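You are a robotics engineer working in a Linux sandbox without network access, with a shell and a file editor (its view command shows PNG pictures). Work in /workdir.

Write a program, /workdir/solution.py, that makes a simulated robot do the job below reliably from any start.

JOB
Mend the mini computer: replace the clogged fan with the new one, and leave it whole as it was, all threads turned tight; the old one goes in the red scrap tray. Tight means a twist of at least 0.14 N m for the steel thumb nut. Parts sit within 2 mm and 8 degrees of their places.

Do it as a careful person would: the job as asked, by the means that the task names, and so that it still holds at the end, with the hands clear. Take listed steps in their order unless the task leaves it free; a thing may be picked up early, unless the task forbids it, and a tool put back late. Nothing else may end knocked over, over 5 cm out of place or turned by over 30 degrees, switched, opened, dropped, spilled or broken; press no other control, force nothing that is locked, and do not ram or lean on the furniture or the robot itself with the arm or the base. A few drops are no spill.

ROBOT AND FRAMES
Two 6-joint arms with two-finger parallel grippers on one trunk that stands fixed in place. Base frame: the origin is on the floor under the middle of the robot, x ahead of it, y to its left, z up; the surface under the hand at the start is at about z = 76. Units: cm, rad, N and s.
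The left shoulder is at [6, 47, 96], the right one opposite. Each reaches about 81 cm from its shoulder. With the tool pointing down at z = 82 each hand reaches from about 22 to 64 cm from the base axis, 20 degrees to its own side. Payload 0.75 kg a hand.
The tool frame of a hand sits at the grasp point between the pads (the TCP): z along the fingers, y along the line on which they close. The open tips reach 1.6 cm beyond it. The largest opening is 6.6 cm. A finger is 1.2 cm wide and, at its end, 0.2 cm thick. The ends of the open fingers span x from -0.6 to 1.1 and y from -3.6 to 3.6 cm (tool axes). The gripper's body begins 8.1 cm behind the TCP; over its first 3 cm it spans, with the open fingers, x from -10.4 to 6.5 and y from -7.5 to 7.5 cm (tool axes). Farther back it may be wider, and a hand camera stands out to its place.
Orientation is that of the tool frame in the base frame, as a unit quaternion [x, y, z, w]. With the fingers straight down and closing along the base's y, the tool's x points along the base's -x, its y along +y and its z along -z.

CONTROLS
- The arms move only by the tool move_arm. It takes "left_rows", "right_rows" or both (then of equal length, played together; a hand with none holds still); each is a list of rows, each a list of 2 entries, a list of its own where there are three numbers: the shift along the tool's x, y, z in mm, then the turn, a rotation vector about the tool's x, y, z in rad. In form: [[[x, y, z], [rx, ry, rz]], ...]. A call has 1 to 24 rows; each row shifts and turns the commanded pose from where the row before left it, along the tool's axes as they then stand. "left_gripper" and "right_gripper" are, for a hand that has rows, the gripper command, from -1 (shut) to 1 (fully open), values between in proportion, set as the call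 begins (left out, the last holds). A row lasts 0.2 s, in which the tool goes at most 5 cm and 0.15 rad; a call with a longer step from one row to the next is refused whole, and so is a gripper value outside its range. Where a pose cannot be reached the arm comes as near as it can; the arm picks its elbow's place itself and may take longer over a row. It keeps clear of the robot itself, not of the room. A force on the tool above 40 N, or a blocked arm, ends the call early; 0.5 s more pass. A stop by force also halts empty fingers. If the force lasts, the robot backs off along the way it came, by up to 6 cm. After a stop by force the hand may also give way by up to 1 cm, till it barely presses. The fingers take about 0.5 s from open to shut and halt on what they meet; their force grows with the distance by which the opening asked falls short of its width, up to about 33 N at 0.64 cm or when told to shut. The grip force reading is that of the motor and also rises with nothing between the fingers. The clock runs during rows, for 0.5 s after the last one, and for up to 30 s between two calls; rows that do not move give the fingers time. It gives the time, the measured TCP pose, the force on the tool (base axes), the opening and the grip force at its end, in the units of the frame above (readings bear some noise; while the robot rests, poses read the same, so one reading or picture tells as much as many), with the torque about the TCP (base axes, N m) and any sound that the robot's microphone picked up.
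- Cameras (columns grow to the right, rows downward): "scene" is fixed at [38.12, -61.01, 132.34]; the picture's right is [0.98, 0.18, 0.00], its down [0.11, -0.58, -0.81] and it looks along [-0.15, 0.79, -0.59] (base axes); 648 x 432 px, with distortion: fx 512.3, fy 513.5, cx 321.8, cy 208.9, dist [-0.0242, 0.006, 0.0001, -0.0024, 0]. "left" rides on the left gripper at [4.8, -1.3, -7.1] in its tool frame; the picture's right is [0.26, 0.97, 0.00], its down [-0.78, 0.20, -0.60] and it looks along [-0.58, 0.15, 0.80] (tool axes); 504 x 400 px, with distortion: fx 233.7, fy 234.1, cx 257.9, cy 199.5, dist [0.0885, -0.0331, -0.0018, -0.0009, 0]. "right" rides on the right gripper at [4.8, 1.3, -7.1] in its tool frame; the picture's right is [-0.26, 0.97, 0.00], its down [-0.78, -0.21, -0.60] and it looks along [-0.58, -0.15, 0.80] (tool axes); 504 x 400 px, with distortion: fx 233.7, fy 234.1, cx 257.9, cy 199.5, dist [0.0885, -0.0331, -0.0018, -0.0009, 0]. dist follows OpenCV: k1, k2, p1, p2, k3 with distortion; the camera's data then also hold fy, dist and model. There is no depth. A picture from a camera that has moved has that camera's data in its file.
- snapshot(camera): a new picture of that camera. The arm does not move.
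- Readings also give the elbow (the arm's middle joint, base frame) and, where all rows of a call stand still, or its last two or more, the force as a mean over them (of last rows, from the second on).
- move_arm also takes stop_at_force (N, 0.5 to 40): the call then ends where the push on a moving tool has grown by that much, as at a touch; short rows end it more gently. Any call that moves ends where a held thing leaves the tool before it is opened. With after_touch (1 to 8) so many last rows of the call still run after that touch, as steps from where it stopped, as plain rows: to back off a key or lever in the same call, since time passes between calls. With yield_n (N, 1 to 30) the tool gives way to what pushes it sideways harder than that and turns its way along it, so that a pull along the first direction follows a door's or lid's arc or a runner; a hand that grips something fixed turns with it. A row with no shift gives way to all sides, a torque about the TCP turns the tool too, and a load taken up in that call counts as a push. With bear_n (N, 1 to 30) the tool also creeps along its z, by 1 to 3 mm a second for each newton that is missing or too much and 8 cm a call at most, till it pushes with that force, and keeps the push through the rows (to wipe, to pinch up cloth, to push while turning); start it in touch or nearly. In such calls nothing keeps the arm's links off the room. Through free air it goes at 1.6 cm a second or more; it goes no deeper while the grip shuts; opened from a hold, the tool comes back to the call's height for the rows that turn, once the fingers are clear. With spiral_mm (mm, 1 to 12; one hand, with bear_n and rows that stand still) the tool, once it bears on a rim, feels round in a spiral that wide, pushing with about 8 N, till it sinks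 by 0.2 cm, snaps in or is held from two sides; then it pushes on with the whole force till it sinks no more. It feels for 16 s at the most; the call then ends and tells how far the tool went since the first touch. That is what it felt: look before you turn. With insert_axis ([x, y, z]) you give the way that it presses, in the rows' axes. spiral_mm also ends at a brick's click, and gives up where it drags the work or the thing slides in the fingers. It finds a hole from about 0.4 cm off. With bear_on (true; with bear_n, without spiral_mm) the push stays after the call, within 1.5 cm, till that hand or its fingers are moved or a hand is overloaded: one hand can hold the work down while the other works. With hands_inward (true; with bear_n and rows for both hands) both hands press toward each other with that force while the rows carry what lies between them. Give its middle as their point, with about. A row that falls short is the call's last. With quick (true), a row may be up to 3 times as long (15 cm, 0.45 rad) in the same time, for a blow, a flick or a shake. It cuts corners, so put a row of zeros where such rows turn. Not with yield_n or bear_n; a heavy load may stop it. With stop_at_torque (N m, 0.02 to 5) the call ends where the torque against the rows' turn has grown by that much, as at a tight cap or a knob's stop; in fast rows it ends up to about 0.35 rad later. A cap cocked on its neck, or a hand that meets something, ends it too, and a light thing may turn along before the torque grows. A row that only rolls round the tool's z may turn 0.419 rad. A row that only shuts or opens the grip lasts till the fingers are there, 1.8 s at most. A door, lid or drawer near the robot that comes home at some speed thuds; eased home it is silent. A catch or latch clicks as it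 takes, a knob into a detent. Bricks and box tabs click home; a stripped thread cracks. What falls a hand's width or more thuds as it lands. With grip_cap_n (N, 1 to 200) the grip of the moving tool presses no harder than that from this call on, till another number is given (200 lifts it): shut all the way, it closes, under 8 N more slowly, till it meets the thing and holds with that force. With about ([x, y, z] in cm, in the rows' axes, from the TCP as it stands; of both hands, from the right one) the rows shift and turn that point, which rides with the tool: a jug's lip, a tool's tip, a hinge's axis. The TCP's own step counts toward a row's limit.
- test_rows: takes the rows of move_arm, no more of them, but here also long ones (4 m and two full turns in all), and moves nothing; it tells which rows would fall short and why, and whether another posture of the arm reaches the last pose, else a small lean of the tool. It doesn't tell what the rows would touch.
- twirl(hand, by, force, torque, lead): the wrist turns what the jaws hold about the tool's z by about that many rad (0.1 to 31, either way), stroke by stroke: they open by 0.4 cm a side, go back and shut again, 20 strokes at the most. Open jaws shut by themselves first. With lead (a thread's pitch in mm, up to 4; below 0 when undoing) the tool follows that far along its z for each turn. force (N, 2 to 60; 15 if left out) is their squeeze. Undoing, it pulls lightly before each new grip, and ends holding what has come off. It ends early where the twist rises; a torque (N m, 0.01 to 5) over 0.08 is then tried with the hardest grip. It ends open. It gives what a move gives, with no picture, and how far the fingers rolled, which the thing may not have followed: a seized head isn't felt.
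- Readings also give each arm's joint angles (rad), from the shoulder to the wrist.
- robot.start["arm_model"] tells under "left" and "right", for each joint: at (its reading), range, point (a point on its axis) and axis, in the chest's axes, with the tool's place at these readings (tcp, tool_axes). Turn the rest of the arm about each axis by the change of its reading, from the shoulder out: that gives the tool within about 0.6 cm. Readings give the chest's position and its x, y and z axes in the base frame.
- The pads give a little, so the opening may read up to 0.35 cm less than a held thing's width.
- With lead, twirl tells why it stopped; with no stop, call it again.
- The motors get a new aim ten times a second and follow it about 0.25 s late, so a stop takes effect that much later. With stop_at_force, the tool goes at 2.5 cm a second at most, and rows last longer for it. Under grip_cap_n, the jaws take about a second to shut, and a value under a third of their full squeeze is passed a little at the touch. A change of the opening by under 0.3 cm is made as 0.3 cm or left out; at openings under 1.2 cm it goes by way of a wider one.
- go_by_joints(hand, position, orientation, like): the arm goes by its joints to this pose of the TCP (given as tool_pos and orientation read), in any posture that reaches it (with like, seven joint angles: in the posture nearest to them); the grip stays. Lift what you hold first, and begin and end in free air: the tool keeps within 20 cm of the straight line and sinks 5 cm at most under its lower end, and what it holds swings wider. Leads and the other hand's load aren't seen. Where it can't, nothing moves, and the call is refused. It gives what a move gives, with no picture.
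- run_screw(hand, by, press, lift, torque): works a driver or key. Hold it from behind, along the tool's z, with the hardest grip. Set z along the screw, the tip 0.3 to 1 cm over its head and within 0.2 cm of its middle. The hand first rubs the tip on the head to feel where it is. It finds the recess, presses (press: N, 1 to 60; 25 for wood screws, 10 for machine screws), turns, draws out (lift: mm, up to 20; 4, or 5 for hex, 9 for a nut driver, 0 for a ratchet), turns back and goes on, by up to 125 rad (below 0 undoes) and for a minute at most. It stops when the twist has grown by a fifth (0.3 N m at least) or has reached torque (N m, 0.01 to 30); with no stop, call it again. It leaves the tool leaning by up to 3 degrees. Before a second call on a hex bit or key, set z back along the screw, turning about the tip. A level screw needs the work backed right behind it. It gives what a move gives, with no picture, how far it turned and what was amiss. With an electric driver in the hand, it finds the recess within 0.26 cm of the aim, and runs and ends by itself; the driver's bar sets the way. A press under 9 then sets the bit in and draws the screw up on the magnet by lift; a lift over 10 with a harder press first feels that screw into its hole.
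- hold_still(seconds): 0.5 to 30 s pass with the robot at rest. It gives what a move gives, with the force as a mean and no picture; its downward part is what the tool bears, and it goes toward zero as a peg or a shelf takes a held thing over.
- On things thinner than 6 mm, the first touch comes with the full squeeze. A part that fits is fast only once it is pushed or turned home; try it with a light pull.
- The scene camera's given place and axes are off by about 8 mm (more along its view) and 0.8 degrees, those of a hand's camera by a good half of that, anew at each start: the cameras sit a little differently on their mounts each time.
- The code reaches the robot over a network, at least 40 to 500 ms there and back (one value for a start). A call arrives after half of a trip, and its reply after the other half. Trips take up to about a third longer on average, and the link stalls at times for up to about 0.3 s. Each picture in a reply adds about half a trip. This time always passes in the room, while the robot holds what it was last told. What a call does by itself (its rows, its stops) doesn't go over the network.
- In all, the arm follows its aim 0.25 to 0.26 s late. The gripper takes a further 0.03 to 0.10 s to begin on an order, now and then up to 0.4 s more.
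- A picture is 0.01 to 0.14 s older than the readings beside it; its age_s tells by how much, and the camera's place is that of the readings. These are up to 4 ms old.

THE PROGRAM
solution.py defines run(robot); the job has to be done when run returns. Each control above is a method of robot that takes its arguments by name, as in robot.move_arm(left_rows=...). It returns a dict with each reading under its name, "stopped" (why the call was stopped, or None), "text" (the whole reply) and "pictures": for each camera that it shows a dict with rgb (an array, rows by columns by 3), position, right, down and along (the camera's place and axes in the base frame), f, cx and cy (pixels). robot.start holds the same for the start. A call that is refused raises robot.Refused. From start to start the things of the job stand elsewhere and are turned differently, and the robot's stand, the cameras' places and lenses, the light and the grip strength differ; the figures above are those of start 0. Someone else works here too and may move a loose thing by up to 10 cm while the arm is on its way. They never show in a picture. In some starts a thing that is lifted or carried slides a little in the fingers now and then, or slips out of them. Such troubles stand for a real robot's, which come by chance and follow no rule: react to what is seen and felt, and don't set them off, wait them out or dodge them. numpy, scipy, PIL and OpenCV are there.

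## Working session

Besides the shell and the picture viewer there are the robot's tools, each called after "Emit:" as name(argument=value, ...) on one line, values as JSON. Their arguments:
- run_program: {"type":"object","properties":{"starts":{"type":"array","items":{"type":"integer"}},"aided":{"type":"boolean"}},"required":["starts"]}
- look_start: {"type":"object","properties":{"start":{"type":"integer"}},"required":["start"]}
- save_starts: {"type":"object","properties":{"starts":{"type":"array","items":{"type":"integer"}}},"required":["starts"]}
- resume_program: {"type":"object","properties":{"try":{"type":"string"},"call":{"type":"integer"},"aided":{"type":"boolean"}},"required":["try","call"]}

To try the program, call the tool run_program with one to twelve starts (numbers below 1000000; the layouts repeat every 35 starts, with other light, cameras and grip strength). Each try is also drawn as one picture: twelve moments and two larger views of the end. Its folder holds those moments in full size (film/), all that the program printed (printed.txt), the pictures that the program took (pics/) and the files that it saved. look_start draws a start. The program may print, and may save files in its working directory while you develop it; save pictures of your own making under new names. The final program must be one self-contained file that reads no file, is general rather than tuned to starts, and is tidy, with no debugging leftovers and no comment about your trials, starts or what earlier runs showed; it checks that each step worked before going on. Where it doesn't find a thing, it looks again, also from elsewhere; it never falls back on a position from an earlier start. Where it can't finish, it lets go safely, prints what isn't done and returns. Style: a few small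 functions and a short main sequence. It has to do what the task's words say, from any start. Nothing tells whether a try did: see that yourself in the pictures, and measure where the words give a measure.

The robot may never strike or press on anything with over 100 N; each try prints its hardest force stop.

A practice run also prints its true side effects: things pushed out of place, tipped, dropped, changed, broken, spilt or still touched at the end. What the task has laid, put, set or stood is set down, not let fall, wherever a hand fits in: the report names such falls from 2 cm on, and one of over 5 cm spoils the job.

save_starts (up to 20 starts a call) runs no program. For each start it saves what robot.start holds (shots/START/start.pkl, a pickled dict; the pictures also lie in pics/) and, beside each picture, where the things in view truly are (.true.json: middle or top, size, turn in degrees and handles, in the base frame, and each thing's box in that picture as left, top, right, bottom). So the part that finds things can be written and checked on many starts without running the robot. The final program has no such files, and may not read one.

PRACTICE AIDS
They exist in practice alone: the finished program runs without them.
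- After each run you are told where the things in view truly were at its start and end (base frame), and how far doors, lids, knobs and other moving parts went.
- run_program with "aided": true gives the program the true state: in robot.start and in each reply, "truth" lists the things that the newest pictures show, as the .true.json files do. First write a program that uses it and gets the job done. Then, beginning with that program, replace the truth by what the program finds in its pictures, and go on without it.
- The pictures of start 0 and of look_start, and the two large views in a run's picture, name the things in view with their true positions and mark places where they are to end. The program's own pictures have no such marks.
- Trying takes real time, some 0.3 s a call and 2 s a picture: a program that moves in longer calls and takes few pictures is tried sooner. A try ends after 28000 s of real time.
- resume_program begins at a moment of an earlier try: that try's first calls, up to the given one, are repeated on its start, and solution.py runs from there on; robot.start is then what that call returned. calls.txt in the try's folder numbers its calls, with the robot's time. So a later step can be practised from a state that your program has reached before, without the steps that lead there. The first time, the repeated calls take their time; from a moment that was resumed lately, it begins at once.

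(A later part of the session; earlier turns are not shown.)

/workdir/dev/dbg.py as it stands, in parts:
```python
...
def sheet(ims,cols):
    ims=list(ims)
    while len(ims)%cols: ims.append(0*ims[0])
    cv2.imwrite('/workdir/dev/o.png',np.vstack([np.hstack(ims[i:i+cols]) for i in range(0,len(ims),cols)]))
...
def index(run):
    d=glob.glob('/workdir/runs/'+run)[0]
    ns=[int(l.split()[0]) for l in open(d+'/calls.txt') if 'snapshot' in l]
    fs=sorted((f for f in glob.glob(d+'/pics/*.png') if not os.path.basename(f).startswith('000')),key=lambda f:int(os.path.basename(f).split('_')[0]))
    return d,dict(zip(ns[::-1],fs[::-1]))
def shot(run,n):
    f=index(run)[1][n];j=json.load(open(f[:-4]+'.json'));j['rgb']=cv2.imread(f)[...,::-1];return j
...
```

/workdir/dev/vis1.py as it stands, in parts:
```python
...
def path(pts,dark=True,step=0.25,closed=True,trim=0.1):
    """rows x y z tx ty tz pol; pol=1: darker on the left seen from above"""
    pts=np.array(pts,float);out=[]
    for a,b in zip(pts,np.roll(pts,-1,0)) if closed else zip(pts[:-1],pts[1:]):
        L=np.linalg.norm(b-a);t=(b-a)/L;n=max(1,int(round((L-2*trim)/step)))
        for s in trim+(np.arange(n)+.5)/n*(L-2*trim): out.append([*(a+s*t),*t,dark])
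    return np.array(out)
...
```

Emit:
run_program(starts=[1,3,7,11,13,14,17,21], aided=true)

```text
start 1: the program ran to its end; ended at 898 s after 470 calls; force stops 0; side effects: none; picture: runs/038_start1/film.png
truly, at the start (base frame, cm): mini computer case middle [44.2, 12.5, 78.1], turned -12.0 degrees; vented lid middle [44.2, 12.5, 78.9], turned -12.0 degrees; new fan middle [42.9, 2.7, 76.5], turned -175.0 degrees; steel thumb nut middle [39.5, 13.5, 80.0], turned -12.0 degrees; steel thumb nut middle [48.9, 11.5, 80.0], turned -12.0 degrees; clogged fan middle [44.2, 12.5, 77.9], turned -12.0 degrees; red scrap tray top [35.0, -19.0, 76.4], turned -85.0 degrees; red scrap tray middle [35.0, -19.0, 77.1], turned -85.0 degrees; empty white reel middle [48.5, -14.5, 77.2], turned -70.0 degrees; kitchen scale tare button middle [57.4, -7.5, 77.9], slid to -0.0 (shut 0.0, open 0.2); mug middle [58.0, -22.0, 80.7], turned -120.0 degrees; soldering iron middle [61.1, 29.4, 79.9], turned -90.0 degrees; green practice board middle [54.5, 41.5, 77.4], turned -90.0 degrees; steel board holder middle [54.5, 41.5, 76.7], turned -90.0 degrees; soldering iron rest middle [61.0, 31.0, 78.3], turned -90.0 degrees; kitchen scale middle [66.0, -2.0, 76.9], turned -90.0 degrees
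truly, at the end (base frame, cm): mini computer case middle [42.3, 35.9, 78.1], turned 129.0 degrees; vented lid middle [37.0, 27.9, 77.7], turned 4.0 degrees; new fan middle [42.9, 2.7, 76.5], turned -175.0 degrees; steel thumb nut middle [34.6, 19.9, 76.6], turned 47.0 degrees; steel thumb nut middle [42.9, 21.8, 76.6], turned -164.0 degrees; clogged fan middle [42.3, 35.9, 77.9], turned 129.0 degrees; red scrap tray top [35.0, -19.0, 76.4], turned -85.0 degrees; red scrap tray middle [35.0, -19.0, 77.1], turned -85.0 degrees; empty white reel middle [48.5, -14.5, 77.2], turned -70.0 degrees; mug middle [58.0, -22.0, 80.7], turned -120.0 degrees; kitchen scale tare button middle [57.4, -7.5, 77.9], slid to -0.0 (shut 0.0, open 0.2)
truly, parts that move: kitchen scale tare button slides from 0 (shut) to 2 (open) mm: -0 at the start, -0 to -0 on the way, -0 at the end; top desk drawer slides from 0 (shut) to 360 (open) mm: 0 at the start, 0 to 0 on the way, 0 at the end; soldering switch slides from 0 (shut) to 12 (open) mm: 0 at the start, 0 to 0 on the way, 0 at the end
308 take off lid: stopped in row 12 (left hand): the held thing left the tool; the commanded pose is now the measured one
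337 take off lid: the lid is not where it was put
380 scrap old fan: the case is not where it was
395 scrap old fan: the case is not where it was
410 scrap old fan: the case is not where it was
425 scrap old fan: the case is not where it was
440 scrap old fan: the case is not where it was
455 scrap old fan: the case is not where it was
470 scrap old fan: the case is not where it was
470 Not done: scrap old fan, fit new fan, put on lid, screw on nut, screw on nut, put case back
calls 470 t 898.1 cpu 93 0:0 1:49 2:164 3:296 4:363 5:470 6:470

start 3: the program ran to its end; ended at 1188 s after 655 calls; force stops 0; side effects: none; picture: runs/038_start3/film.png
truly, at the start (base frame, cm): mini computer case middle [42.7, 7.8, 78.1], turned -86.0 degrees; vented lid middle [42.7, 7.8, 78.9], turned -86.0 degrees; new fan middle [29.6, 9.8, 76.5], turned -67.0 degrees; steel thumb nut middle [42.4, 12.6, 80.0], turned -86.0 degrees; steel thumb nut middle [43.0, 3.0, 80.0], turned -86.0 degrees; red scrap tray top [33.8, -6.8, 76.4], turned -109.0 degrees; red scrap tray middle [33.8, -6.8, 77.1], turned -109.0 degrees; empty white reel middle [48.5, -4.5, 77.2], turned -70.0 degrees; mug middle [58.0, -12.0, 80.7], turned -120.0 degrees; kitchen scale tare button middle [57.4, 2.5, 77.9], slid to -0.0 (shut 0.0, open 0.2); lid middle [72.0, -13.0, 97.0], turned -70.0 degrees; water bottle middle [72.0, -13.0, 86.6], turned -70.0 degrees; top desk drawer middle [43.5, 3.1, 61.8], slid to 0.0 (shut 0.0, open 36.0); kitchen scale middle [66.0, 8.0, 76.9], turned -90.0 degrees
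truly, at the end (base frame, cm): mini computer case middle [42.4, 9.6, 78.1], turned -75.0 degrees; vented lid middle [42.4, 9.6, 78.9], turned -75.0 degrees; new fan middle [42.4, 9.6, 77.9], turned 105.0 degrees; steel thumb nut middle [43.6, 4.9, 80.0], turned -105.0 degrees; steel thumb nut middle [41.1, 14.2, 80.0], turned 111.0 degrees; clogged fan middle [33.8, -6.8, 76.9], turned 160.0 degrees; red scrap tray top [33.8, -6.8, 76.4], turned -109.0 degrees; red scrap tray middle [33.8, -6.8, 77.1], turned -109.0 degrees; soldering iron middle [61.1, 39.4, 79.9], turned -90.0 degrees; soldering iron rest middle [61.0, 41.0, 78.3], turned -90.0 degrees; empty white reel middle [48.5, -4.5, 77.2], turned -70.0 degrees; mug middle [58.0, -12.0, 80.7], turned -120.0 degrees
truly, parts that move: kitchen scale tare button slides from 0 (shut) to 2 (open) mm: -0 at the start, -0 to -0 on the way, -0 at the end; top desk drawer slides from 0 (shut) to 360 (open) mm: 0 at the start, 0 to 0 on the way, 0 at the end; soldering switch slides from 0 (shut) to 12 (open) mm: 0 at the start, 0 to 0 on the way, 0 at the end; middle desk drawer slides from 0 (shut) to 360 (open) mm: 0 at the start, 0 to 0 on the way, 0 at the end
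412 screw on nut: the nut is out of sight
calls 655 t 1187.7 cpu 68 0:0 1:47 2:158 3:271 4:293 5:340 6:367 7:406 8:547 9:654 10:654

start 7: the program ran to its end; ended at 1388 s after 869 calls; force stops 0; side effects: none; picture: runs/038_start7/film.png
truly, at the start (base frame, cm): mini computer case middle [37.9, -5.2, 78.1], turned -82.0 degrees; vented lid middle [37.9, -5.2, 78.9], turned -82.0 degrees; new fan middle [49.6, 12.5, 76.5], turned -59.0 degrees; steel thumb nut middle [37.2, -0.5, 80.0], turned -82.0 degrees; steel thumb nut middle [38.5, -10.0, 80.0], turned -82.0 degrees; clogged fan middle [37.9, -5.2, 77.9], turned -82.0 degrees; red scrap tray top [52.5, -3.3, 76.4], turned -163.0 degrees; empty white reel middle [53.5, -19.5, 77.2], turned -70.0 degrees; red scrap tray middle [52.5, -3.3, 77.1], turned -163.0 degrees; mug middle [63.0, -27.0, 80.7], turned -120.0 degrees; kitchen scale tare button middle [62.4, -12.5, 77.9], slid to -0.0 (shut 0.0, open 0.2); top desk drawer middle [48.5, -11.9, 61.8], slid to 0.0 (shut 0.0, open 36.0); kitchen scale middle [71.0, -7.0, 76.9], turned -90.0 degrees; water bottle middle [77.0, -28.0, 86.6], turned -70.0 degrees
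truly, at the end (base frame, cm): mini computer case middle [36.8, 4.3, 78.1], turned -92.0 degrees; vented lid middle [36.9, 4.3, 78.9], turned -92.0 degrees; new fan middle [36.8, 4.3, 77.9], turned 88.0 degrees; steel thumb nut middle [37.0, 9.1, 80.0], turned -98.0 degrees; steel thumb nut middle [36.7, -0.5, 80.0], turned -13.0 degrees; clogged fan middle [52.8, -3.3, 76.9], turned -73.0 degrees; red scrap tray top [52.5, -3.2, 76.4], turned -163.0 degrees; empty white reel middle [53.5, -19.5, 77.2], turned -70.0 degrees; mug middle [63.0, -27.0, 80.7], turned -120.0 degrees; red scrap tray middle [52.5, -3.2, 77.1], turned -163.0 degrees
truly, parts that move: kitchen scale tare button slides from 0 (shut) to 2 (open) mm: -0 at the start, -0 to -0 on the way, -0 at the end; top desk drawer slides from 0 (shut) to 360 (open) mm: 0 at the start, 0 to 0 on the way, 0 at the end; middle desk drawer slides from 0 (shut) to 360 (open) mm: 0 at the start, 0 to 0 on the way, 0 at the end
728 screw on nut: the case is out of sight
756 screw on nut: the case is out of sight
768 screw on nut: the case is out of sight
780 screw on nut: the case is out of sight
796 screw on nut: the case is out of sight
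833 screw on nut: the case is out of sight
865 screw on nut: the case is out of sight
865 Not done: screw on nut, put case back
calls 869 t 1388.2 cpu 102 0:0 1:47 2:192 3:310 4:333 5:414 6:457 7:489 8:615 9:865 10:868

start 11: the program ran to its end; ended at 1246 s after 691 calls; force stops 0; side effects: none; picture: runs/038_start11/film.png
truly, at the start (base frame, cm): mini computer case middle [40.9, 7.1, 78.1], turned -105.0 degrees; vented lid middle [40.9, 7.1, 78.9], turned -105.0 degrees; new fan middle [30.5, 7.4, 76.5], turned 158.0 degrees; steel thumb nut middle [42.1, 11.7, 80.0], turned -105.0 degrees; steel thumb nut middle [39.7, 2.4, 80.0], turned -105.0 degrees; clogged fan middle [40.9, 7.1, 77.9], turned -105.0 degrees; red scrap tray top [38.2, -12.2, 76.4], turned -83.0 degrees; red scrap tray middle [38.2, -12.2, 77.1], turned -83.0 degrees; empty white reel middle [48.5, -4.5, 77.2], turned -70.0 degrees; mug middle [58.0, -12.0, 80.7], turned -120.0 degrees; kitchen scale tare button middle [57.4, 2.5, 77.9], slid to -0.0 (shut 0.0, open 0.2); soldering iron middle [61.1, 39.5, 79.9], turned -90.0 degrees; kitchen scale middle [66.0, 8.0, 76.9], turned -90.0 degrees; water bottle middle [72.0, -13.0, 86.6], turned -70.0 degrees; soldering iron rest middle [61.0, 41.0, 78.3], turned -90.0 degrees; soldering iron lead middle [72.3, 26.6, 76.6]
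truly, at the end (base frame, cm): mini computer case middle [38.1, 8.0, 78.1], turned -79.0 degrees; vented lid middle [38.1, 7.9, 78.9], turned -79.0 degrees; new fan middle [38.1, 8.0, 77.9], turned 11.0 degrees; steel thumb nut middle [37.2, 12.7, 80.0], turned 165.0 degrees; steel thumb nut middle [39.0, 3.2, 80.0], turned -119.0 degrees; clogged fan middle [36.0, -11.4, 76.9], turned -9.0 degrees; red scrap tray top [38.1, -12.2, 76.4], turned -83.0 degrees; red scrap tray middle [38.1, -12.2, 77.1], turned -83.0 degrees; empty white reel middle [48.5, -4.5, 77.2], turned -70.0 degrees; mug middle [58.0, -12.0, 80.7], turned -120.0 degrees
truly, parts that move: kitchen scale tare button slides from 0 (shut) to 2 (open) mm: -0 at the start, -0 to -0 on the way, -0 at the end; top desk drawer slides from 0 (shut) to 360 (open) mm: 0 at the start, 0 to 0 on the way, 0 at the end; middle desk drawer slides from 0 (shut) to 360 (open) mm: 0 at the start, 0 to 0 on the way, 0 at the end
355 scrap old fan: stopped in row 15 (right hand): the held thing left the tool; the commanded pose is now the measured one
calls 691 t 1246.0 cpu 71 0:0 1:47 2:157 3:269 4:292 5:361 6:409 7:468 8:573 9:690 10:690

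start 13: the program ran to its end; ended at 1380 s after 840 calls; force stops 0; side effects: none; picture: runs/038_start13/film.png
truly, at the start (base frame, cm): mini computer case middle [40.0, 13.0, 78.1], turned -133.0 degrees; vented lid middle [40.0, 13.0, 78.9], turned -133.0 degrees; new fan middle [34.6, 0.7, 76.5], turned -165.0 degrees; steel thumb nut middle [43.3, 16.5, 80.0], turned -133.0 degrees; steel thumb nut middle [36.7, 9.5, 80.0], turned -133.0 degrees; clogged fan middle [40.0, 13.0, 77.9], turned -133.0 degrees; red scrap tray top [37.1, -18.7, 76.4], turned -85.0 degrees; red scrap tray middle [37.1, -18.7, 77.1], turned -85.0 degrees; empty white reel middle [53.5, -9.5, 77.2], turned -70.0 degrees; soldering iron middle [66.1, 34.5, 79.9], turned -90.0 degrees; soldering iron rest middle [66.0, 36.0, 78.3], turned -90.0 degrees; green practice board middle [59.5, 46.5, 77.4], turned -90.0 degrees; kitchen scale tare button middle [62.4, -2.5, 77.9], slid to -0.0 (shut 0.0, open 0.2); mug middle [63.0, -17.0, 80.7], turned -120.0 degrees; steel board holder middle [59.5, 46.5, 76.7], turned -90.0 degrees; soldering iron lead middle [77.3, 21.6, 76.6]
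truly, at the end (base frame, cm): mini computer case middle [39.2, 13.5, 78.1], turned -134.0 degrees; vented lid middle [39.2, 13.4, 78.9], turned -134.0 degrees; new fan middle [39.2, 13.5, 77.9], turned -43.0 degrees; steel thumb nut middle [42.5, 16.9, 80.0], turned -63.0 degrees; steel thumb nut middle [35.9, 10.0, 80.0], turned -144.0 degrees; clogged fan middle [37.1, -18.5, 76.9], turned 95.0 degrees; red scrap tray top [37.1, -18.6, 76.4], turned -85.0 degrees; red scrap tray middle [37.1, -18.6, 77.1], turned -85.0 degrees; empty white reel middle [53.5, -9.5, 77.2], turned -70.0 degrees; mug middle [63.0, -17.0, 80.7], turned -120.0 degrees
truly, parts that move: kitchen scale tare button slides from 0 (shut) to 2 (open) mm: -0 at the start, -0 to -0 on the way, -0 at the end; top desk drawer slides from 0 (shut) to 360 (open) mm: 0 at the start, 0 to 0 on the way, 0 at the end; middle desk drawer slides from 0 (shut) to 360 (open) mm: 0 at the start, 0 to 0 on the way, 0 at the end
341 scrap old fan: a pose is out of reach
475 fit new fan: the new fan does not snap in
calls 840 t 1380.3 cpu 88 0:0 1:47 2:151 3:272 4:295 5:402 6:516 7:563 8:716 9:838 10:838

start 14: the program ran to its end; ended at 1058 s after 687 calls; force stops 0; side effects: none; picture: runs/038_start14/film.png
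truly, at the start (base frame, cm): mini computer case middle [43.2, -1.2, 78.1], turned -80.0 degrees; vented lid middle [43.2, -1.2, 78.9], turned -80.0 degrees; new fan middle [38.2, 12.3, 76.5], turned 32.0 degrees; steel thumb nut middle [42.4, 3.5, 80.0], turned -80.0 degrees; steel thumb nut middle [44.1, -6.0, 80.0], turned -80.0 degrees; red scrap tray top [35.0, -15.5, 76.4], turned 169.0 degrees; red scrap tray middle [35.0, -15.5, 77.1], turned 169.0 degrees; empty white reel middle [48.5, -14.5, 77.2], turned -70.0 degrees; mug middle [58.0, -22.0, 80.7], turned -120.0 degrees; kitchen scale tare button middle [57.4, -7.5, 77.9], slid to -0.0 (shut 0.0, open 0.2); lid middle [72.0, -23.0, 97.0], turned -70.0 degrees; water bottle middle [72.0, -23.0, 86.6], turned -70.0 degrees; kitchen scale middle [66.0, -2.0, 76.9], turned -90.0 degrees; top desk drawer middle [43.5, -6.9, 61.8], slid to 0.0 (shut 0.0, open 36.0); soldering iron middle [61.1, 29.4, 79.9], turned -90.0 degrees
truly, at the end (base frame, cm): mini computer case middle [40.7, 3.7, 78.1], turned -129.0 degrees; vented lid middle [40.7, 3.6, 79.0], turned -129.0 degrees; new fan middle [40.7, 3.7, 77.9], turned 51.0 degrees; steel thumb nut middle [31.7, 16.9, 76.6], turned 13.0 degrees; steel thumb nut middle [39.9, -10.4, 77.0], turned -90.0 degrees; clogged fan middle [35.1, -15.5, 76.9], turned 93.0 degrees; red scrap tray top [34.9, -15.7, 76.4], turned 167.0 degrees; red scrap tray middle [34.9, -15.7, 77.1], turned 167.0 degrees; empty white reel middle [48.5, -14.5, 77.2], turned -70.0 degrees; mug middle [58.0, -22.0, 80.7], turned -120.0 degrees; soldering iron middle [61.1, 29.4, 79.9], turned -90.0 degrees; soldering iron rest middle [61.0, 31.0, 78.3], turned -90.0 degrees;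 kitchen scale tare button middle [57.4, -7.5, 77.9], slid to -0.0 (shut 0.0, open 0.2)
truly, parts that move: kitchen scale tare button slides from 0 (shut) to 2 (open) mm: -0 at the start, -0 to -0 on the way, -0 at the end; top desk drawer slides from 0 (shut) to 360 (open) mm: 0 at the start, 0 to 0 on the way, 0 at the end; spray head slides from 0 (shut) to 5 (open) mm: -0 at the start, -0 to -0 on the way, -0 at the end; middle desk drawer slides from 0 (shut) to 360 (open) mm: 0 at the start, 0 to 0 on the way, 0 at the end
367 scrap old fan: the old fan does not come out
600 screw on nut: the fingers missed the nut
614 screw on nut: the nut is out of sight
635 screw on nut: the nut is out of sight
647 screw on nut: the nut is out of sight
659 screw on nut: the nut is out of sight
671 screw on nut: the nut is out of sight
683 screw on nut: the nut is out of sight
683 Not done: screw on nut, screw on nut, put case back
calls 687 t 1057.7 cpu 95 0:0 1:47 2:187 3:308 4:332 5:457 6:500 7:560 8:683 9:686

start 17: the program ran to its end; ended at 1038 s after 678 calls; force stops 0; side effects: none; picture: runs/038_start17/film.png
truly, at the start (base frame, cm): mini computer case middle [45.6, 13.9, 78.1], turned -73.0 degrees; vented lid middle [45.6, 13.9, 78.9], turned -73.0 degrees; new fan middle [36.3, 16.7, 76.5], turned 145.0 degrees; steel thumb nut middle [44.2, 18.5, 80.0], turned -73.0 degrees; steel thumb nut middle [46.9, 9.3, 80.0], turned -73.0 degrees; red scrap tray top [35.7, -3.7, 76.4], turned -41.0 degrees; red scrap tray middle [35.7, -3.7, 77.1], turned -41.0 degrees; empty white reel middle [48.5, -4.5, 77.2], turned -70.0 degrees; soldering iron middle [61.1, 39.5, 79.9], turned -90.0 degrees; mug middle [58.0, -12.0, 80.7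], turned -120.0 degrees; kitchen scale tare button middle [57.4, 2.5, 77.9], slid to -0.0 (shut 0.0, open 0.2); green practice board middle [54.5, 51.5, 77.4], turned -90.0 degrees; steel board holder middle [54.5, 51.5, 76.7], turned -90.0 degrees; soldering iron rest middle [61.0, 41.0, 78.3], turned -90.0 degrees; lid middle [72.0, -13.0, 97.0], turned -70.0 degrees; kitchen scale middle [66.0, 8.0, 76.9], turned -90.0 degrees
truly, at the end (base frame, cm): mini computer case middle [43.9, 14.1, 78.1], turned -74.0 degrees; vented lid middle [43.8, 14.1, 78.9], turned -74.0 degrees; new fan middle [43.9, 14.1, 77.9], turned -164.0 degrees; steel thumb nut middle [42.6, 18.7, 80.0], turned -105.0 degrees; steel thumb nut middle [45.2, 9.5, 80.0], turned -106.0 degrees; clogged fan middle [36.0, -3.8, 76.9], turned 94.0 degrees; red scrap tray top [35.8, -3.8, 76.4], turned -41.0 degrees; red scrap tray middle [35.8, -3.8, 77.1], turned -41.0 degrees; empty white reel middle [48.5, -4.5, 77.2], turned -70.0 degrees; mug middle [58.0, -12.0, 80.7], turned -120.0 degrees
truly, parts that move: kitchen scale tare button slides from 0 (shut) to 2 (open) mm: -0 at the start, -0 to -0 on the way, -0 at the end; top desk drawer slides from 0 (shut) to 360 (open) mm: 0 at the start, 0 to 0 on the way, 0 at the end; soldering switch slides from 0 (shut) to 12 (open) mm: 0 at the start, 0 to 0 on the way, 0 at the end; middle desk drawer slides from 0 (shut) to 360 (open) mm: 0 at the start, 0 to 0 on the way, 0 at the end
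279 take off lid: stopped in row 8 (left hand): the held thing left the tool; the commanded pose is now the measured one
calls 678 t 1037.7 cpu 75 0:0 1:46 2:165 3:269 4:307 5:363 6:397 7:437 8:566 9:677 10:677

start 21: the program ran to its end; ended at 79 s after 27 calls; force stops 0; side effects: none; picture: runs/038_start21/film.png
truly, at the start (base frame, cm): mini computer case middle [34.1, 0.9, 78.1], turned -78.0 degrees; vented lid middle [34.1, 0.9, 78.9], turned -78.0 degrees; new fan middle [34.3, -10.3, 76.5], turned 111.0 degrees; steel thumb nut middle [33.2, 5.6, 80.0], turned -78.0 degrees; steel thumb nut middle [35.1, -3.8, 80.0], turned -78.0 degrees; red scrap tray top [47.0, 6.7, 76.4], turned 34.0 degrees; empty white reel middle [48.5, -14.5, 77.2], turned -70.0 degrees; mug middle [58.0, -22.0, 80.7], turned -120.0 degrees; kitchen scale tare button middle [57.4, -7.5, 77.9], slid to -0.0 (shut 0.0, open 0.2); lid middle [72.0, -23.0, 97.0], turned -70.0 degrees; red scrap tray middle [47.0, 6.7, 77.1], turned 34.0 degrees; water bottle middle [72.0, -23.0, 86.6], turned -70.0 degrees; top desk drawer middle [43.5, -6.9, 61.8], slid to 0.0 (shut 0.0, open 36.0); kitchen scale middle [66.0, -2.0, 76.9], turned -90.0 degrees
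truly, at the end (base frame, cm): mini computer case middle [34.1, 0.9, 78.1], turned -78.0 degrees; vented lid middle [34.1, 0.9, 78.9], turned -78.0 degrees; new fan middle [34.3, -10.3, 76.5], turned 111.0 degrees; steel thumb nut middle [33.2, 5.6, 80.0], turned -78.0 degrees; steel thumb nut middle [35.1, -3.8, 80.0], turned -78.0 degrees; red scrap tray top [47.0, 6.7, 76.4], turned 34.0 degrees; empty white reel middle [48.5, -14.5, 77.2], turned -70.0 degrees; green practice board middle [54.5, 41.5, 77.4], turned -90.0 degrees; steel board holder middle [54.5, 41.5, 76.7], turned -90.0 degrees; mug middle [58.0, -22.0, 80.7], turned -120.0 degrees; red scrap tray middle [47.0, 6.7, 77.1], turned 34.0 degrees; soldering iron middle [61.1, 29.4, 79.9], turned -90.0 degrees; soldering iron rest middle [61.0, 31.0, 78.3], turned -90.0 degrees; kitchen scale tare button middle [57.4, -7.5, 77.9], slid to -0.0 (shut 0.0, open 0.2)
truly, parts that move: kitchen scale tare button slides from 0 (shut) to 2 (open) mm: -0 at the start, -0 to -0 on the way, -0 at the end; top desk drawer slides from 0 (shut) to 360 (open) mm: 0 at the start, 0 to 0 on the way, 0 at the end
20 look round: the right camera does not see its fingers
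22 look round: the case is not to be seen
23 look round: the case is not to be seen
24 look round: the case is not to be seen
25 look round: the case is not to be seen
26 look round: the case is not to be seen
27 look round: the case is not to be seen
27 Not done: look round, take off nut, take off nut, take off lid, scrap old fan, fit new fan, put on lid, screw on nut, screw on nut, put case back
calls 27 t 52.0 cpu 35 0:0 1:27 2:27
```

```bash
cd /workdir/runs; awk '$1>=296 && $1<=372' 038_start1/log.txt | grep -v "press\|rest \|grip .* [1-9]" | cut -c1-185; echo; grep -v "press\|rest \|grip .* [1-9]" 038_start21/log.txt | head -24 | cut -c1-170
```

```text
 296  450.7     look left nut True s 0.85 n 56 [34.11 19.88 -0.52]  err [-0.49 -0.02 -0.  ] -0.0 tilt 0 tool [-0.2  -0.1   5.69]
 296  450.7 === STEP 3 take_off_lid
 297  452.0 approach  left case [-0.38  0.    4.4 ] 1.3
 299  455.8   find  left case
 300  455.8     look left case True s 0.87 n 236 [43.36 12.29 -0.18]  err [-0.44 -0.31 -0.  ] -4.3 tilt 0 tool [-0.66 -0.47  9.64]
 302  459.4   look left case True s 0.82 n 239 [43.27 12.28 -0.18]  err [-0.53 -0.32 -0.  ] -4.5 tilt 0 tool [-0.14 -0.08  5.72]
 304  461.2   look left case True s 0.81 n 238 [43.26 12.22 -0.18]  err [-0.54 -0.38 -0.  ] -4.4 tilt 0 tool [-0.29 -0.05  5.52]
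 306  463.2 look left case True s 0.76 n 232 [43.28 12.21 -0.18]  err [-0.52 -0.39 -0.  ] -4.5 tilt 0 tool [-0.52  0.04  4.35]
 308  468.0 !! move_arm [] stopped in row 12 (left hand): the held thing left the tool; the commanded pose is now the measured one []
 308  468.0 PRINT take off lid: stopped in row 12 (left hand): the held thing left the tool; the commanded pose is now the measured one
 308  468.0 let_go 
 311  472.4 tidy_up 
 313  479.0   find  left lid
 314  479.0     look left lid True s 0.92 n 260 [43.07 12.03 -0.24] [ 3.48 -0.03 -0.15] err [-0.63 -0.37  0.88] -3.4 tilt 9 tool [-1.3   1.53  7.47]
 314  479.0   take  left lid [-0.38  0.    1.9 ]
 315  482.7     approach  left lid [-0.38  0.    1.9 ] 1.1
 316  487.9       find  left lid
 317  487.9         look left lid True s 0.91 n 243 [43.17 12.12 -0.24] [ 3.28 -0.03 -0.14] err [-0.53 -0.28  0.68] -3.7 tilt 9 tool [ 0.17 -0.4   7.09]
 319  493.2       look left lid True s 0.83 n 238 [43.08 12.06 -0.24] [ 3.28 -0.03 -0.14] err [-0.62 -0.34  0.68] -3.7 tilt 9 tool [-0.33 -0.01  2.94]
 321  495.3     look left lid True s 0.82 n 237 [43.03 12.   -0.25] [ 3.28 -0.02 -0.14] err [-0.67 -0.4   0.68] -4.2 tilt 9 tool [-0.33 -0.07  1.92]
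 322  497.3   park  left 
 330  515.5     set_down  left [47.   28.    5.24]
 331  515.5       load left lid s 0.76 n 209 [ 0.34 -0.    1.89] at [46.95 28.13 79.17] tilt 4.7 err [-0.55 -0.27  0.37] -4.2 tilt 5
 333  520.0       release  left 3.3
 337  524.3       look left lid False s 0.09 n 238 [47.44 27.67 -1.05]  err [-0.16 -0.63 -1.1 ] -4.0 tilt 9 tool [-0.14 -0.05  6.23]
 337  524.3 PRINT take off lid: the lid is not where it was put
 337  524.3 let_go 
 340  529.0 tidy_up 
 342  535.0   find  left lid
 343  535.0     look left lid True s 0.88 n 310 [46.73 28.09 -1.05] [ 0.95 -0.01  0.17] err [-0.87 -0.21 -0.15] -4.1 tilt 9 tool [-3.08 -1.45  8.44]
 343  535.0   take  left lid [-0.38  0.    1.9 ]
 344  538.6     approach  left lid [-0.38  0.    1.9 ] 1.1
 345  543.8       find  left lid
 346  543.8         look left lid True s 0.90 n 232 [46.72 28.21 -1.04] [ 0.9  -0.02  0.18] err [-0.88 -0.09 -0.2 ] -4.0 tilt 9 tool [-1.14 -0.3   6.68]
 348  549.2       look left lid True s 0.86 n 238 [46.64 28.2  -1.04] [ 0.92 -0.03  0.17] err [-0.96 -0.1  -0.18] -3.9 tilt 9 tool [-0.33 -0.03  2.94]
 350  551.3     look left lid True s 0.83 n 234 [46.67 28.26 -1.04] [ 0.89 -0.03  0.17] err [-0.93 -0.04 -0.21] -3.8 tilt 9 tool [-0.35 -0.    1.93]
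 351  553.2   park  left 
 356  566.4     set_down  left [36. 28.  0.]
 357  566.4       load left lid s 0.11 n 209 [0.36 0.   1.93] at [36.31 27.8  80.14] tilt 1.0 err [-0.79 -0.1   0.94] -4.4 tilt 16
 359  570.9       release  left 3.3
 363  574.9       look left lid True s 0.52 n 240 [36.17 27.71  0.02]  err [-0.83 -0.19 -0.  ] -2.6 tilt 11 tool [-0.1   0.    6.02]
 363  574.9 === STEP 4 scrap_old_fan
 363  574.9 pull_old_fan 
 363  574.9   bring_case_near 
 363  574.9   plan_pull 
 366  583.6   approach  right case [-5.48 -0.68  4.25] 2.2
 369  595.2     find  right case
 370  595.2       look right case False s 0.03 n 275 [43.28 12.21 -0.18]  err [  0.98 -23.69  -0.  ] 40.5 tilt 0 tool [-5.64 -0.76  9.61]

   0    0.0 === STEP 0 look_round
   3    6.9 spot  tray 
   3    6.9 spot  case 
   3    6.9 spot  new fan 
   6   18.8 calibrate right False [ 4.8   1.27 -7.06]
  12   29.8 calibrate right False [ 4.8   1.27 -7.06]
  19   45.2 calibrate right False [ 4.8   1.27 -7.06]
  20   47.6 PRINT look round: the right camera does not see its fingers
  20   47.6 let_go 
  20   47.6 tidy_up 
  22   52.0 spot  tray 
  22   52.0 spot  case 
  22   52.0 PRINT look round: the case is not to be seen
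  22   52.0 let_go 
  22   52.0 tidy_up 
  23   52.0 spot  tray 
  23   52.0 spot  case 
  23   52.0 PRINT look round: the case is not to be seen
  23   52.0 let_go 
  23   52.0 tidy_up 
  24   52.0 spot  tray 
  24   52.0 spot  case 
  24   52.0 PRINT look round: the case is not to be seen
  24   52.0 let_go 
```

```bash
cd /workdir/dev; cat > pv.py <<'E'
"""pv.py scale cols run:n ...  raw or annotated pictures"""
from dbg import *
sc=float(sys.argv[1]);ims=[];run=None
for a in sys.argv[3:]:
    if ':' in a: run,a=a.split(':')
    f='%s/v/%04d.jpg'%(index(run)[0],int(a))
    im=cv2.imread(f) if os.path.exists(f) else cv2.resize(shot(run,int(a))['rgb'][...,::-1],(1008,800 if shot(run,int(a))['rgb'].shape[0]==400 else 672))
    ims.append(cv2.resize(im[:640],None,fx=sc,fy=sc,interpolation=cv2.INTER_AREA))
sheet(ims,int(sys.argv[2]))
E
grep snapshot ../runs/038_start21/calls.txt | tr '\n' ' '
```

```text
3 7.4 s snapshot 6 19.3 s snapshot 10 27.8 s snapshot 12 30.3 s snapshot 17 42.8 s snapshot 19 45.8 s snapshot 22 52.4 s snapshot 23 57.6 s snapshot 24 63.4 s snapshot 25 68.5 s snapshot 26 73.9 s snapshot 27 79.0 s snapshot 
```

```bash
cd /workdir/dev; wc -l src/*.py; cat src/a_geom.py src/b_models.py
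```

```text
   68 src/a_geom.py
   93 src/b_models.py
  121 src/c_picture.py
  174 src/d_arm.py
  110 src/e_hand.py
   44 src/f_table.py
  224 src/g_bench.py
  420 src/h_job.py
 1254 total
"""Replace the clogged fan of a mini computer, with two soft arms guided by their hand cameras.

Lengths are in cm, angles in rad. A pose is a 4 x 4 matrix; a place is (x, y, yaw) on the table.
"""
import itertools

import cv2
import numpy as np
from scipy.spatial.transform import Rotation

TABLE = 76.0
PI = np.pi


class Trouble(Exception):
    """A step did not work."""


# ---------------------------------------------------------------- geometry

def frame(shift=(0, 0, 0), turn=(0, 0, 0)):
    pose = np.eye(4)
    pose[:3, :3], pose[:3, 3] = cv2.Rodrigues(np.array(turn, float))[0], shift
    return pose


def from_axes(origin, *axes):
    return frame(origin, Rotation.from_matrix(np.transpose(axes)).as_rotvec())


def turn_of(pose):
    return Rotation.from_matrix(pose[:3, :3]).as_rotvec()


def on_table(place, height=0.0, *lean):
    pose = frame([place[0], place[1], TABLE + height], [0, 0, place[2]])
    return pose @ frame(turn=[*lean, 0]) if lean else pose


def place_of(pose):
    return np.array([pose[0, 3], pose[1, 3], np.arctan2(pose[1, 0], pose[0, 0])])


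def raised(pose, by):
    return frame([0, 0, by]) @ pose


def apply(pose, points):
    return np.asarray(points) @ pose[:3, :3].T + pose[:3, 3]


def between(start, end, share):
    turn = frame(turn=share * turn_of(end @ inv(start))) @ frame(turn=turn_of(start))
    return frame(start[:3, 3] + share * (end[:3, 3] - start[:3, 3])) @ turn


def gap(start, end):
    """Distance and angle between two poses."""
    return np.array([norm(end[:3, 3] - start[:3, 3]), norm(turn_of(inv(start) @ end))])


def wrap(angle, period=2 * PI):
    return (angle + period / 2) % period - period / 2


inv, norm = np.linalg.inv, np.linalg.norm


# ---------------------------------------------------------------- edge models
# A row is a point, its tangent (the inside lies to the left), the contrast from outside to inside
# (weights of red, green, blue and of brightness either way) and the side from which the edge shows.

DARK, LIGHT, ANY = (-.33, -.33, -.33, 0), (.33, .33, .33, 0), (0, 0, 0, 1)
GREY, RED = (-.7, 0, .7, .7), (1, -.6, -.4, 0)
FRONT, BACK = 1, -1


def line(start, end, contrast, side=0, spacing=.3):
    start, way = np.array(start, float), np.subtract(end, start)
    count = max(1, round(norm(way) / spacing))
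    return np.array([[*(start + way * (i + 1) / (count + 1)), *(way / norm(way)), *contrast, side] for i in range(count)])


def outline(corners, z, *look, **spacing):
    return np.vstack([line([*a, z], [*b, z], *look, **spacing) for a, b in zip(corners, np.roll(corners, -1, 0))])


def box(half_x, half_y, z, *look, **spacing):
    return outline([(-half_x, -half_y), (half_x, -half_y), (half_x, half_y), (-half_x, half_y)], z, *look, **spacing)


def ring(radius, z, contrast, side=0, count=20):
    return np.array([[radius * np.cos(a), radius * np.sin(a), z, -np.sin(a), np.cos(a), 0, *contrast, side]
                     for a in np.arange(count) * 2 * PI / count])


def moved(edges, shift, yaw=0.0):
    return np.c_[apply(frame(shift, [0, 0, yaw]), edges[:, :3]), apply(frame(turn=[0, 0, yaw]), edges[:, 3:6]), edges[:, 6:]]


STUD, STUD_TOP, RIM, LID_TOP, SEAT = 4.8, 4.3, 2.5, 3.3, 1.4
GUIDE = np.vstack([line([2.2, 2.25, 1.7], [-2.2, 2.25, 1.7], LIGHT, FRONT, .2), line([-2, 2.11, 1.7], [2, 2.11, 1.7], LIGHT, BACK, .2)])
LID_FACE = np.vstack([box(6.1, 2.9, .8, GREY, BACK), box(6.1, 2.9, .8, ANY, FRONT)]
                     + [moved(box(.105, 1.9, .8, DARK, spacing=.5), [x, 0, 0]) for x in np.arange(-3.5, 4) * .604])
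LID = np.vstack([LID_FACE, box(6.1, 2.9, 0, GREY, FRONT)])
SHUT_CASE = np.vstack([moved(LID_FACE, [0, 0, RIM]), box(6.1, 2.9, 0, GREY, FRONT)])
WALLS = np.vstack([box(6.1, 2.9, RIM, GREY, BACK), box(6.1, 2.9, 0, GREY, FRONT), box(5.83, 2.65, RIM, DARK, BACK), box(5.83, 2.65, RIM, ANY, FRONT)])
NEW_FAN = np.vstack([box(2, 2, 1, DARK, BACK), box(2, 2, 0, DARK, FRONT), ring(.66, 1.02, LIGHT)])
OLD_FACE = np.vstack([box(2, 2, 1, ANY, FRONT), ring(1.87, 1, DARK), ring(.81, .96, LIGHT)])
OLD_FAN = np.vstack([OLD_FACE, box(2, 2, 1, GREY, BACK), box(2, 2, 0, GREY, FRONT)])
CLOGGED_CASE = np.vstack([WALLS, moved(np.vstack([OLD_FACE, box(2, 2, 1, ANY, BACK)]), [0, 0, SEAT])])
EMPTY_CASE = np.vstack([WALLS, GUIDE, moved(GUIDE, [0, 0, 0], PI)])
CASE_ENDS = WALLS[np.abs(WALLS[:, 0]) > 3.5]
NUT = np.vstack([ring(1.05, 1.3, GREY, BACK, 32), ring(1.05, 1.3, ANY, FRONT, 32), ring(1.05, .45, ANY, FRONT, 32), ring(.265, 1.3, ANY, 0, 10)])
POSTS = np.array([[end * STUD, 0, z] for end in (1, -1) for z in np.arange(1, STUD_TOP, .3)])
TRAY = np.vstack([box(4.25, 5, 2.2, RED, BACK, spacing=.5), box(4.1, 4.85, 0, RED, FRONT, spacing=.5)])


def finger_outline(opening, sign, length=3.2, corner=.15):
    """Corners of a finger as its hand's camera sees it, in the tool frame."""
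    front, back = np.array([.874, .218, 1.6]), np.array([-.106, 0, 1.6])
    front_way, back_way = np.array([.201, .43, -1]), np.array([-.362, .1, -1])
    corners = np.array([front + length * front_way, front + corner * front_way, [.77, 0, 1.6], [0, 0, 1.6],
                        back + corner * back_way, back + length * back_way])
    return (corners + [0, opening / 2, 0]) * [1, sign, 1]


def finger_edges(opening):
    return np.vstack([line(corners[i], corners[i + 1], DARK if sign > 0 else LIGHT, spacing=.2)
                      for sign in (-1, 1) for corners in [finger_outline(opening, sign)] for i in (0, 2, 4)])


def grasp(tip_height, yaw, tilt=0.0, along=.38):
    """The tool's pose in a thing's frame, with the fingertips round its middle."""
    return frame([0, 0, tip_height + .5 * abs(np.sin(tilt))], [0, 0, yaw]) @ frame(turn=[0, PI + tilt, 0]) @ frame([-along, 0, -1.6])


class Thing:
    """Its lie is its height above the table and its lean about its x and y. One that has fallen may lie anyhow."""

    def __init__(self, name, edges, size, period, tip_height=.35, tilts=(0,), along=.38, seat=None):
        self.name, self.edges, self.size, self.period, self.seat = name, edges, np.array(size), period, seat
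        self.grasps = [grasp(tip_height, yaw, tilt, along) for tilt in tilts for yaw in np.arange(0, 6.2, period or PI / 4)]
        self.lay(None)

    def lay(self, place, height=0.0, fallen=False):
        self.place, self.lie, self.fallen = place, np.array([height, 0, 0]), fallen

    @property
    def pose(self):
        return on_table(self.place, *self.lie)

    def corners(self):
        return np.array(list(itertools.product((-.5, .5), (-.5, .5), (0, 1)))) * self.size

    def distance(self, points):
        """From points to the thing's box."""
        local = apply(inv(self.pose), points) - [0, 0, self.size[2] / 2]
        return norm(np.maximum(np.abs(local) - self.size / 2, 0), axis=-1)
```

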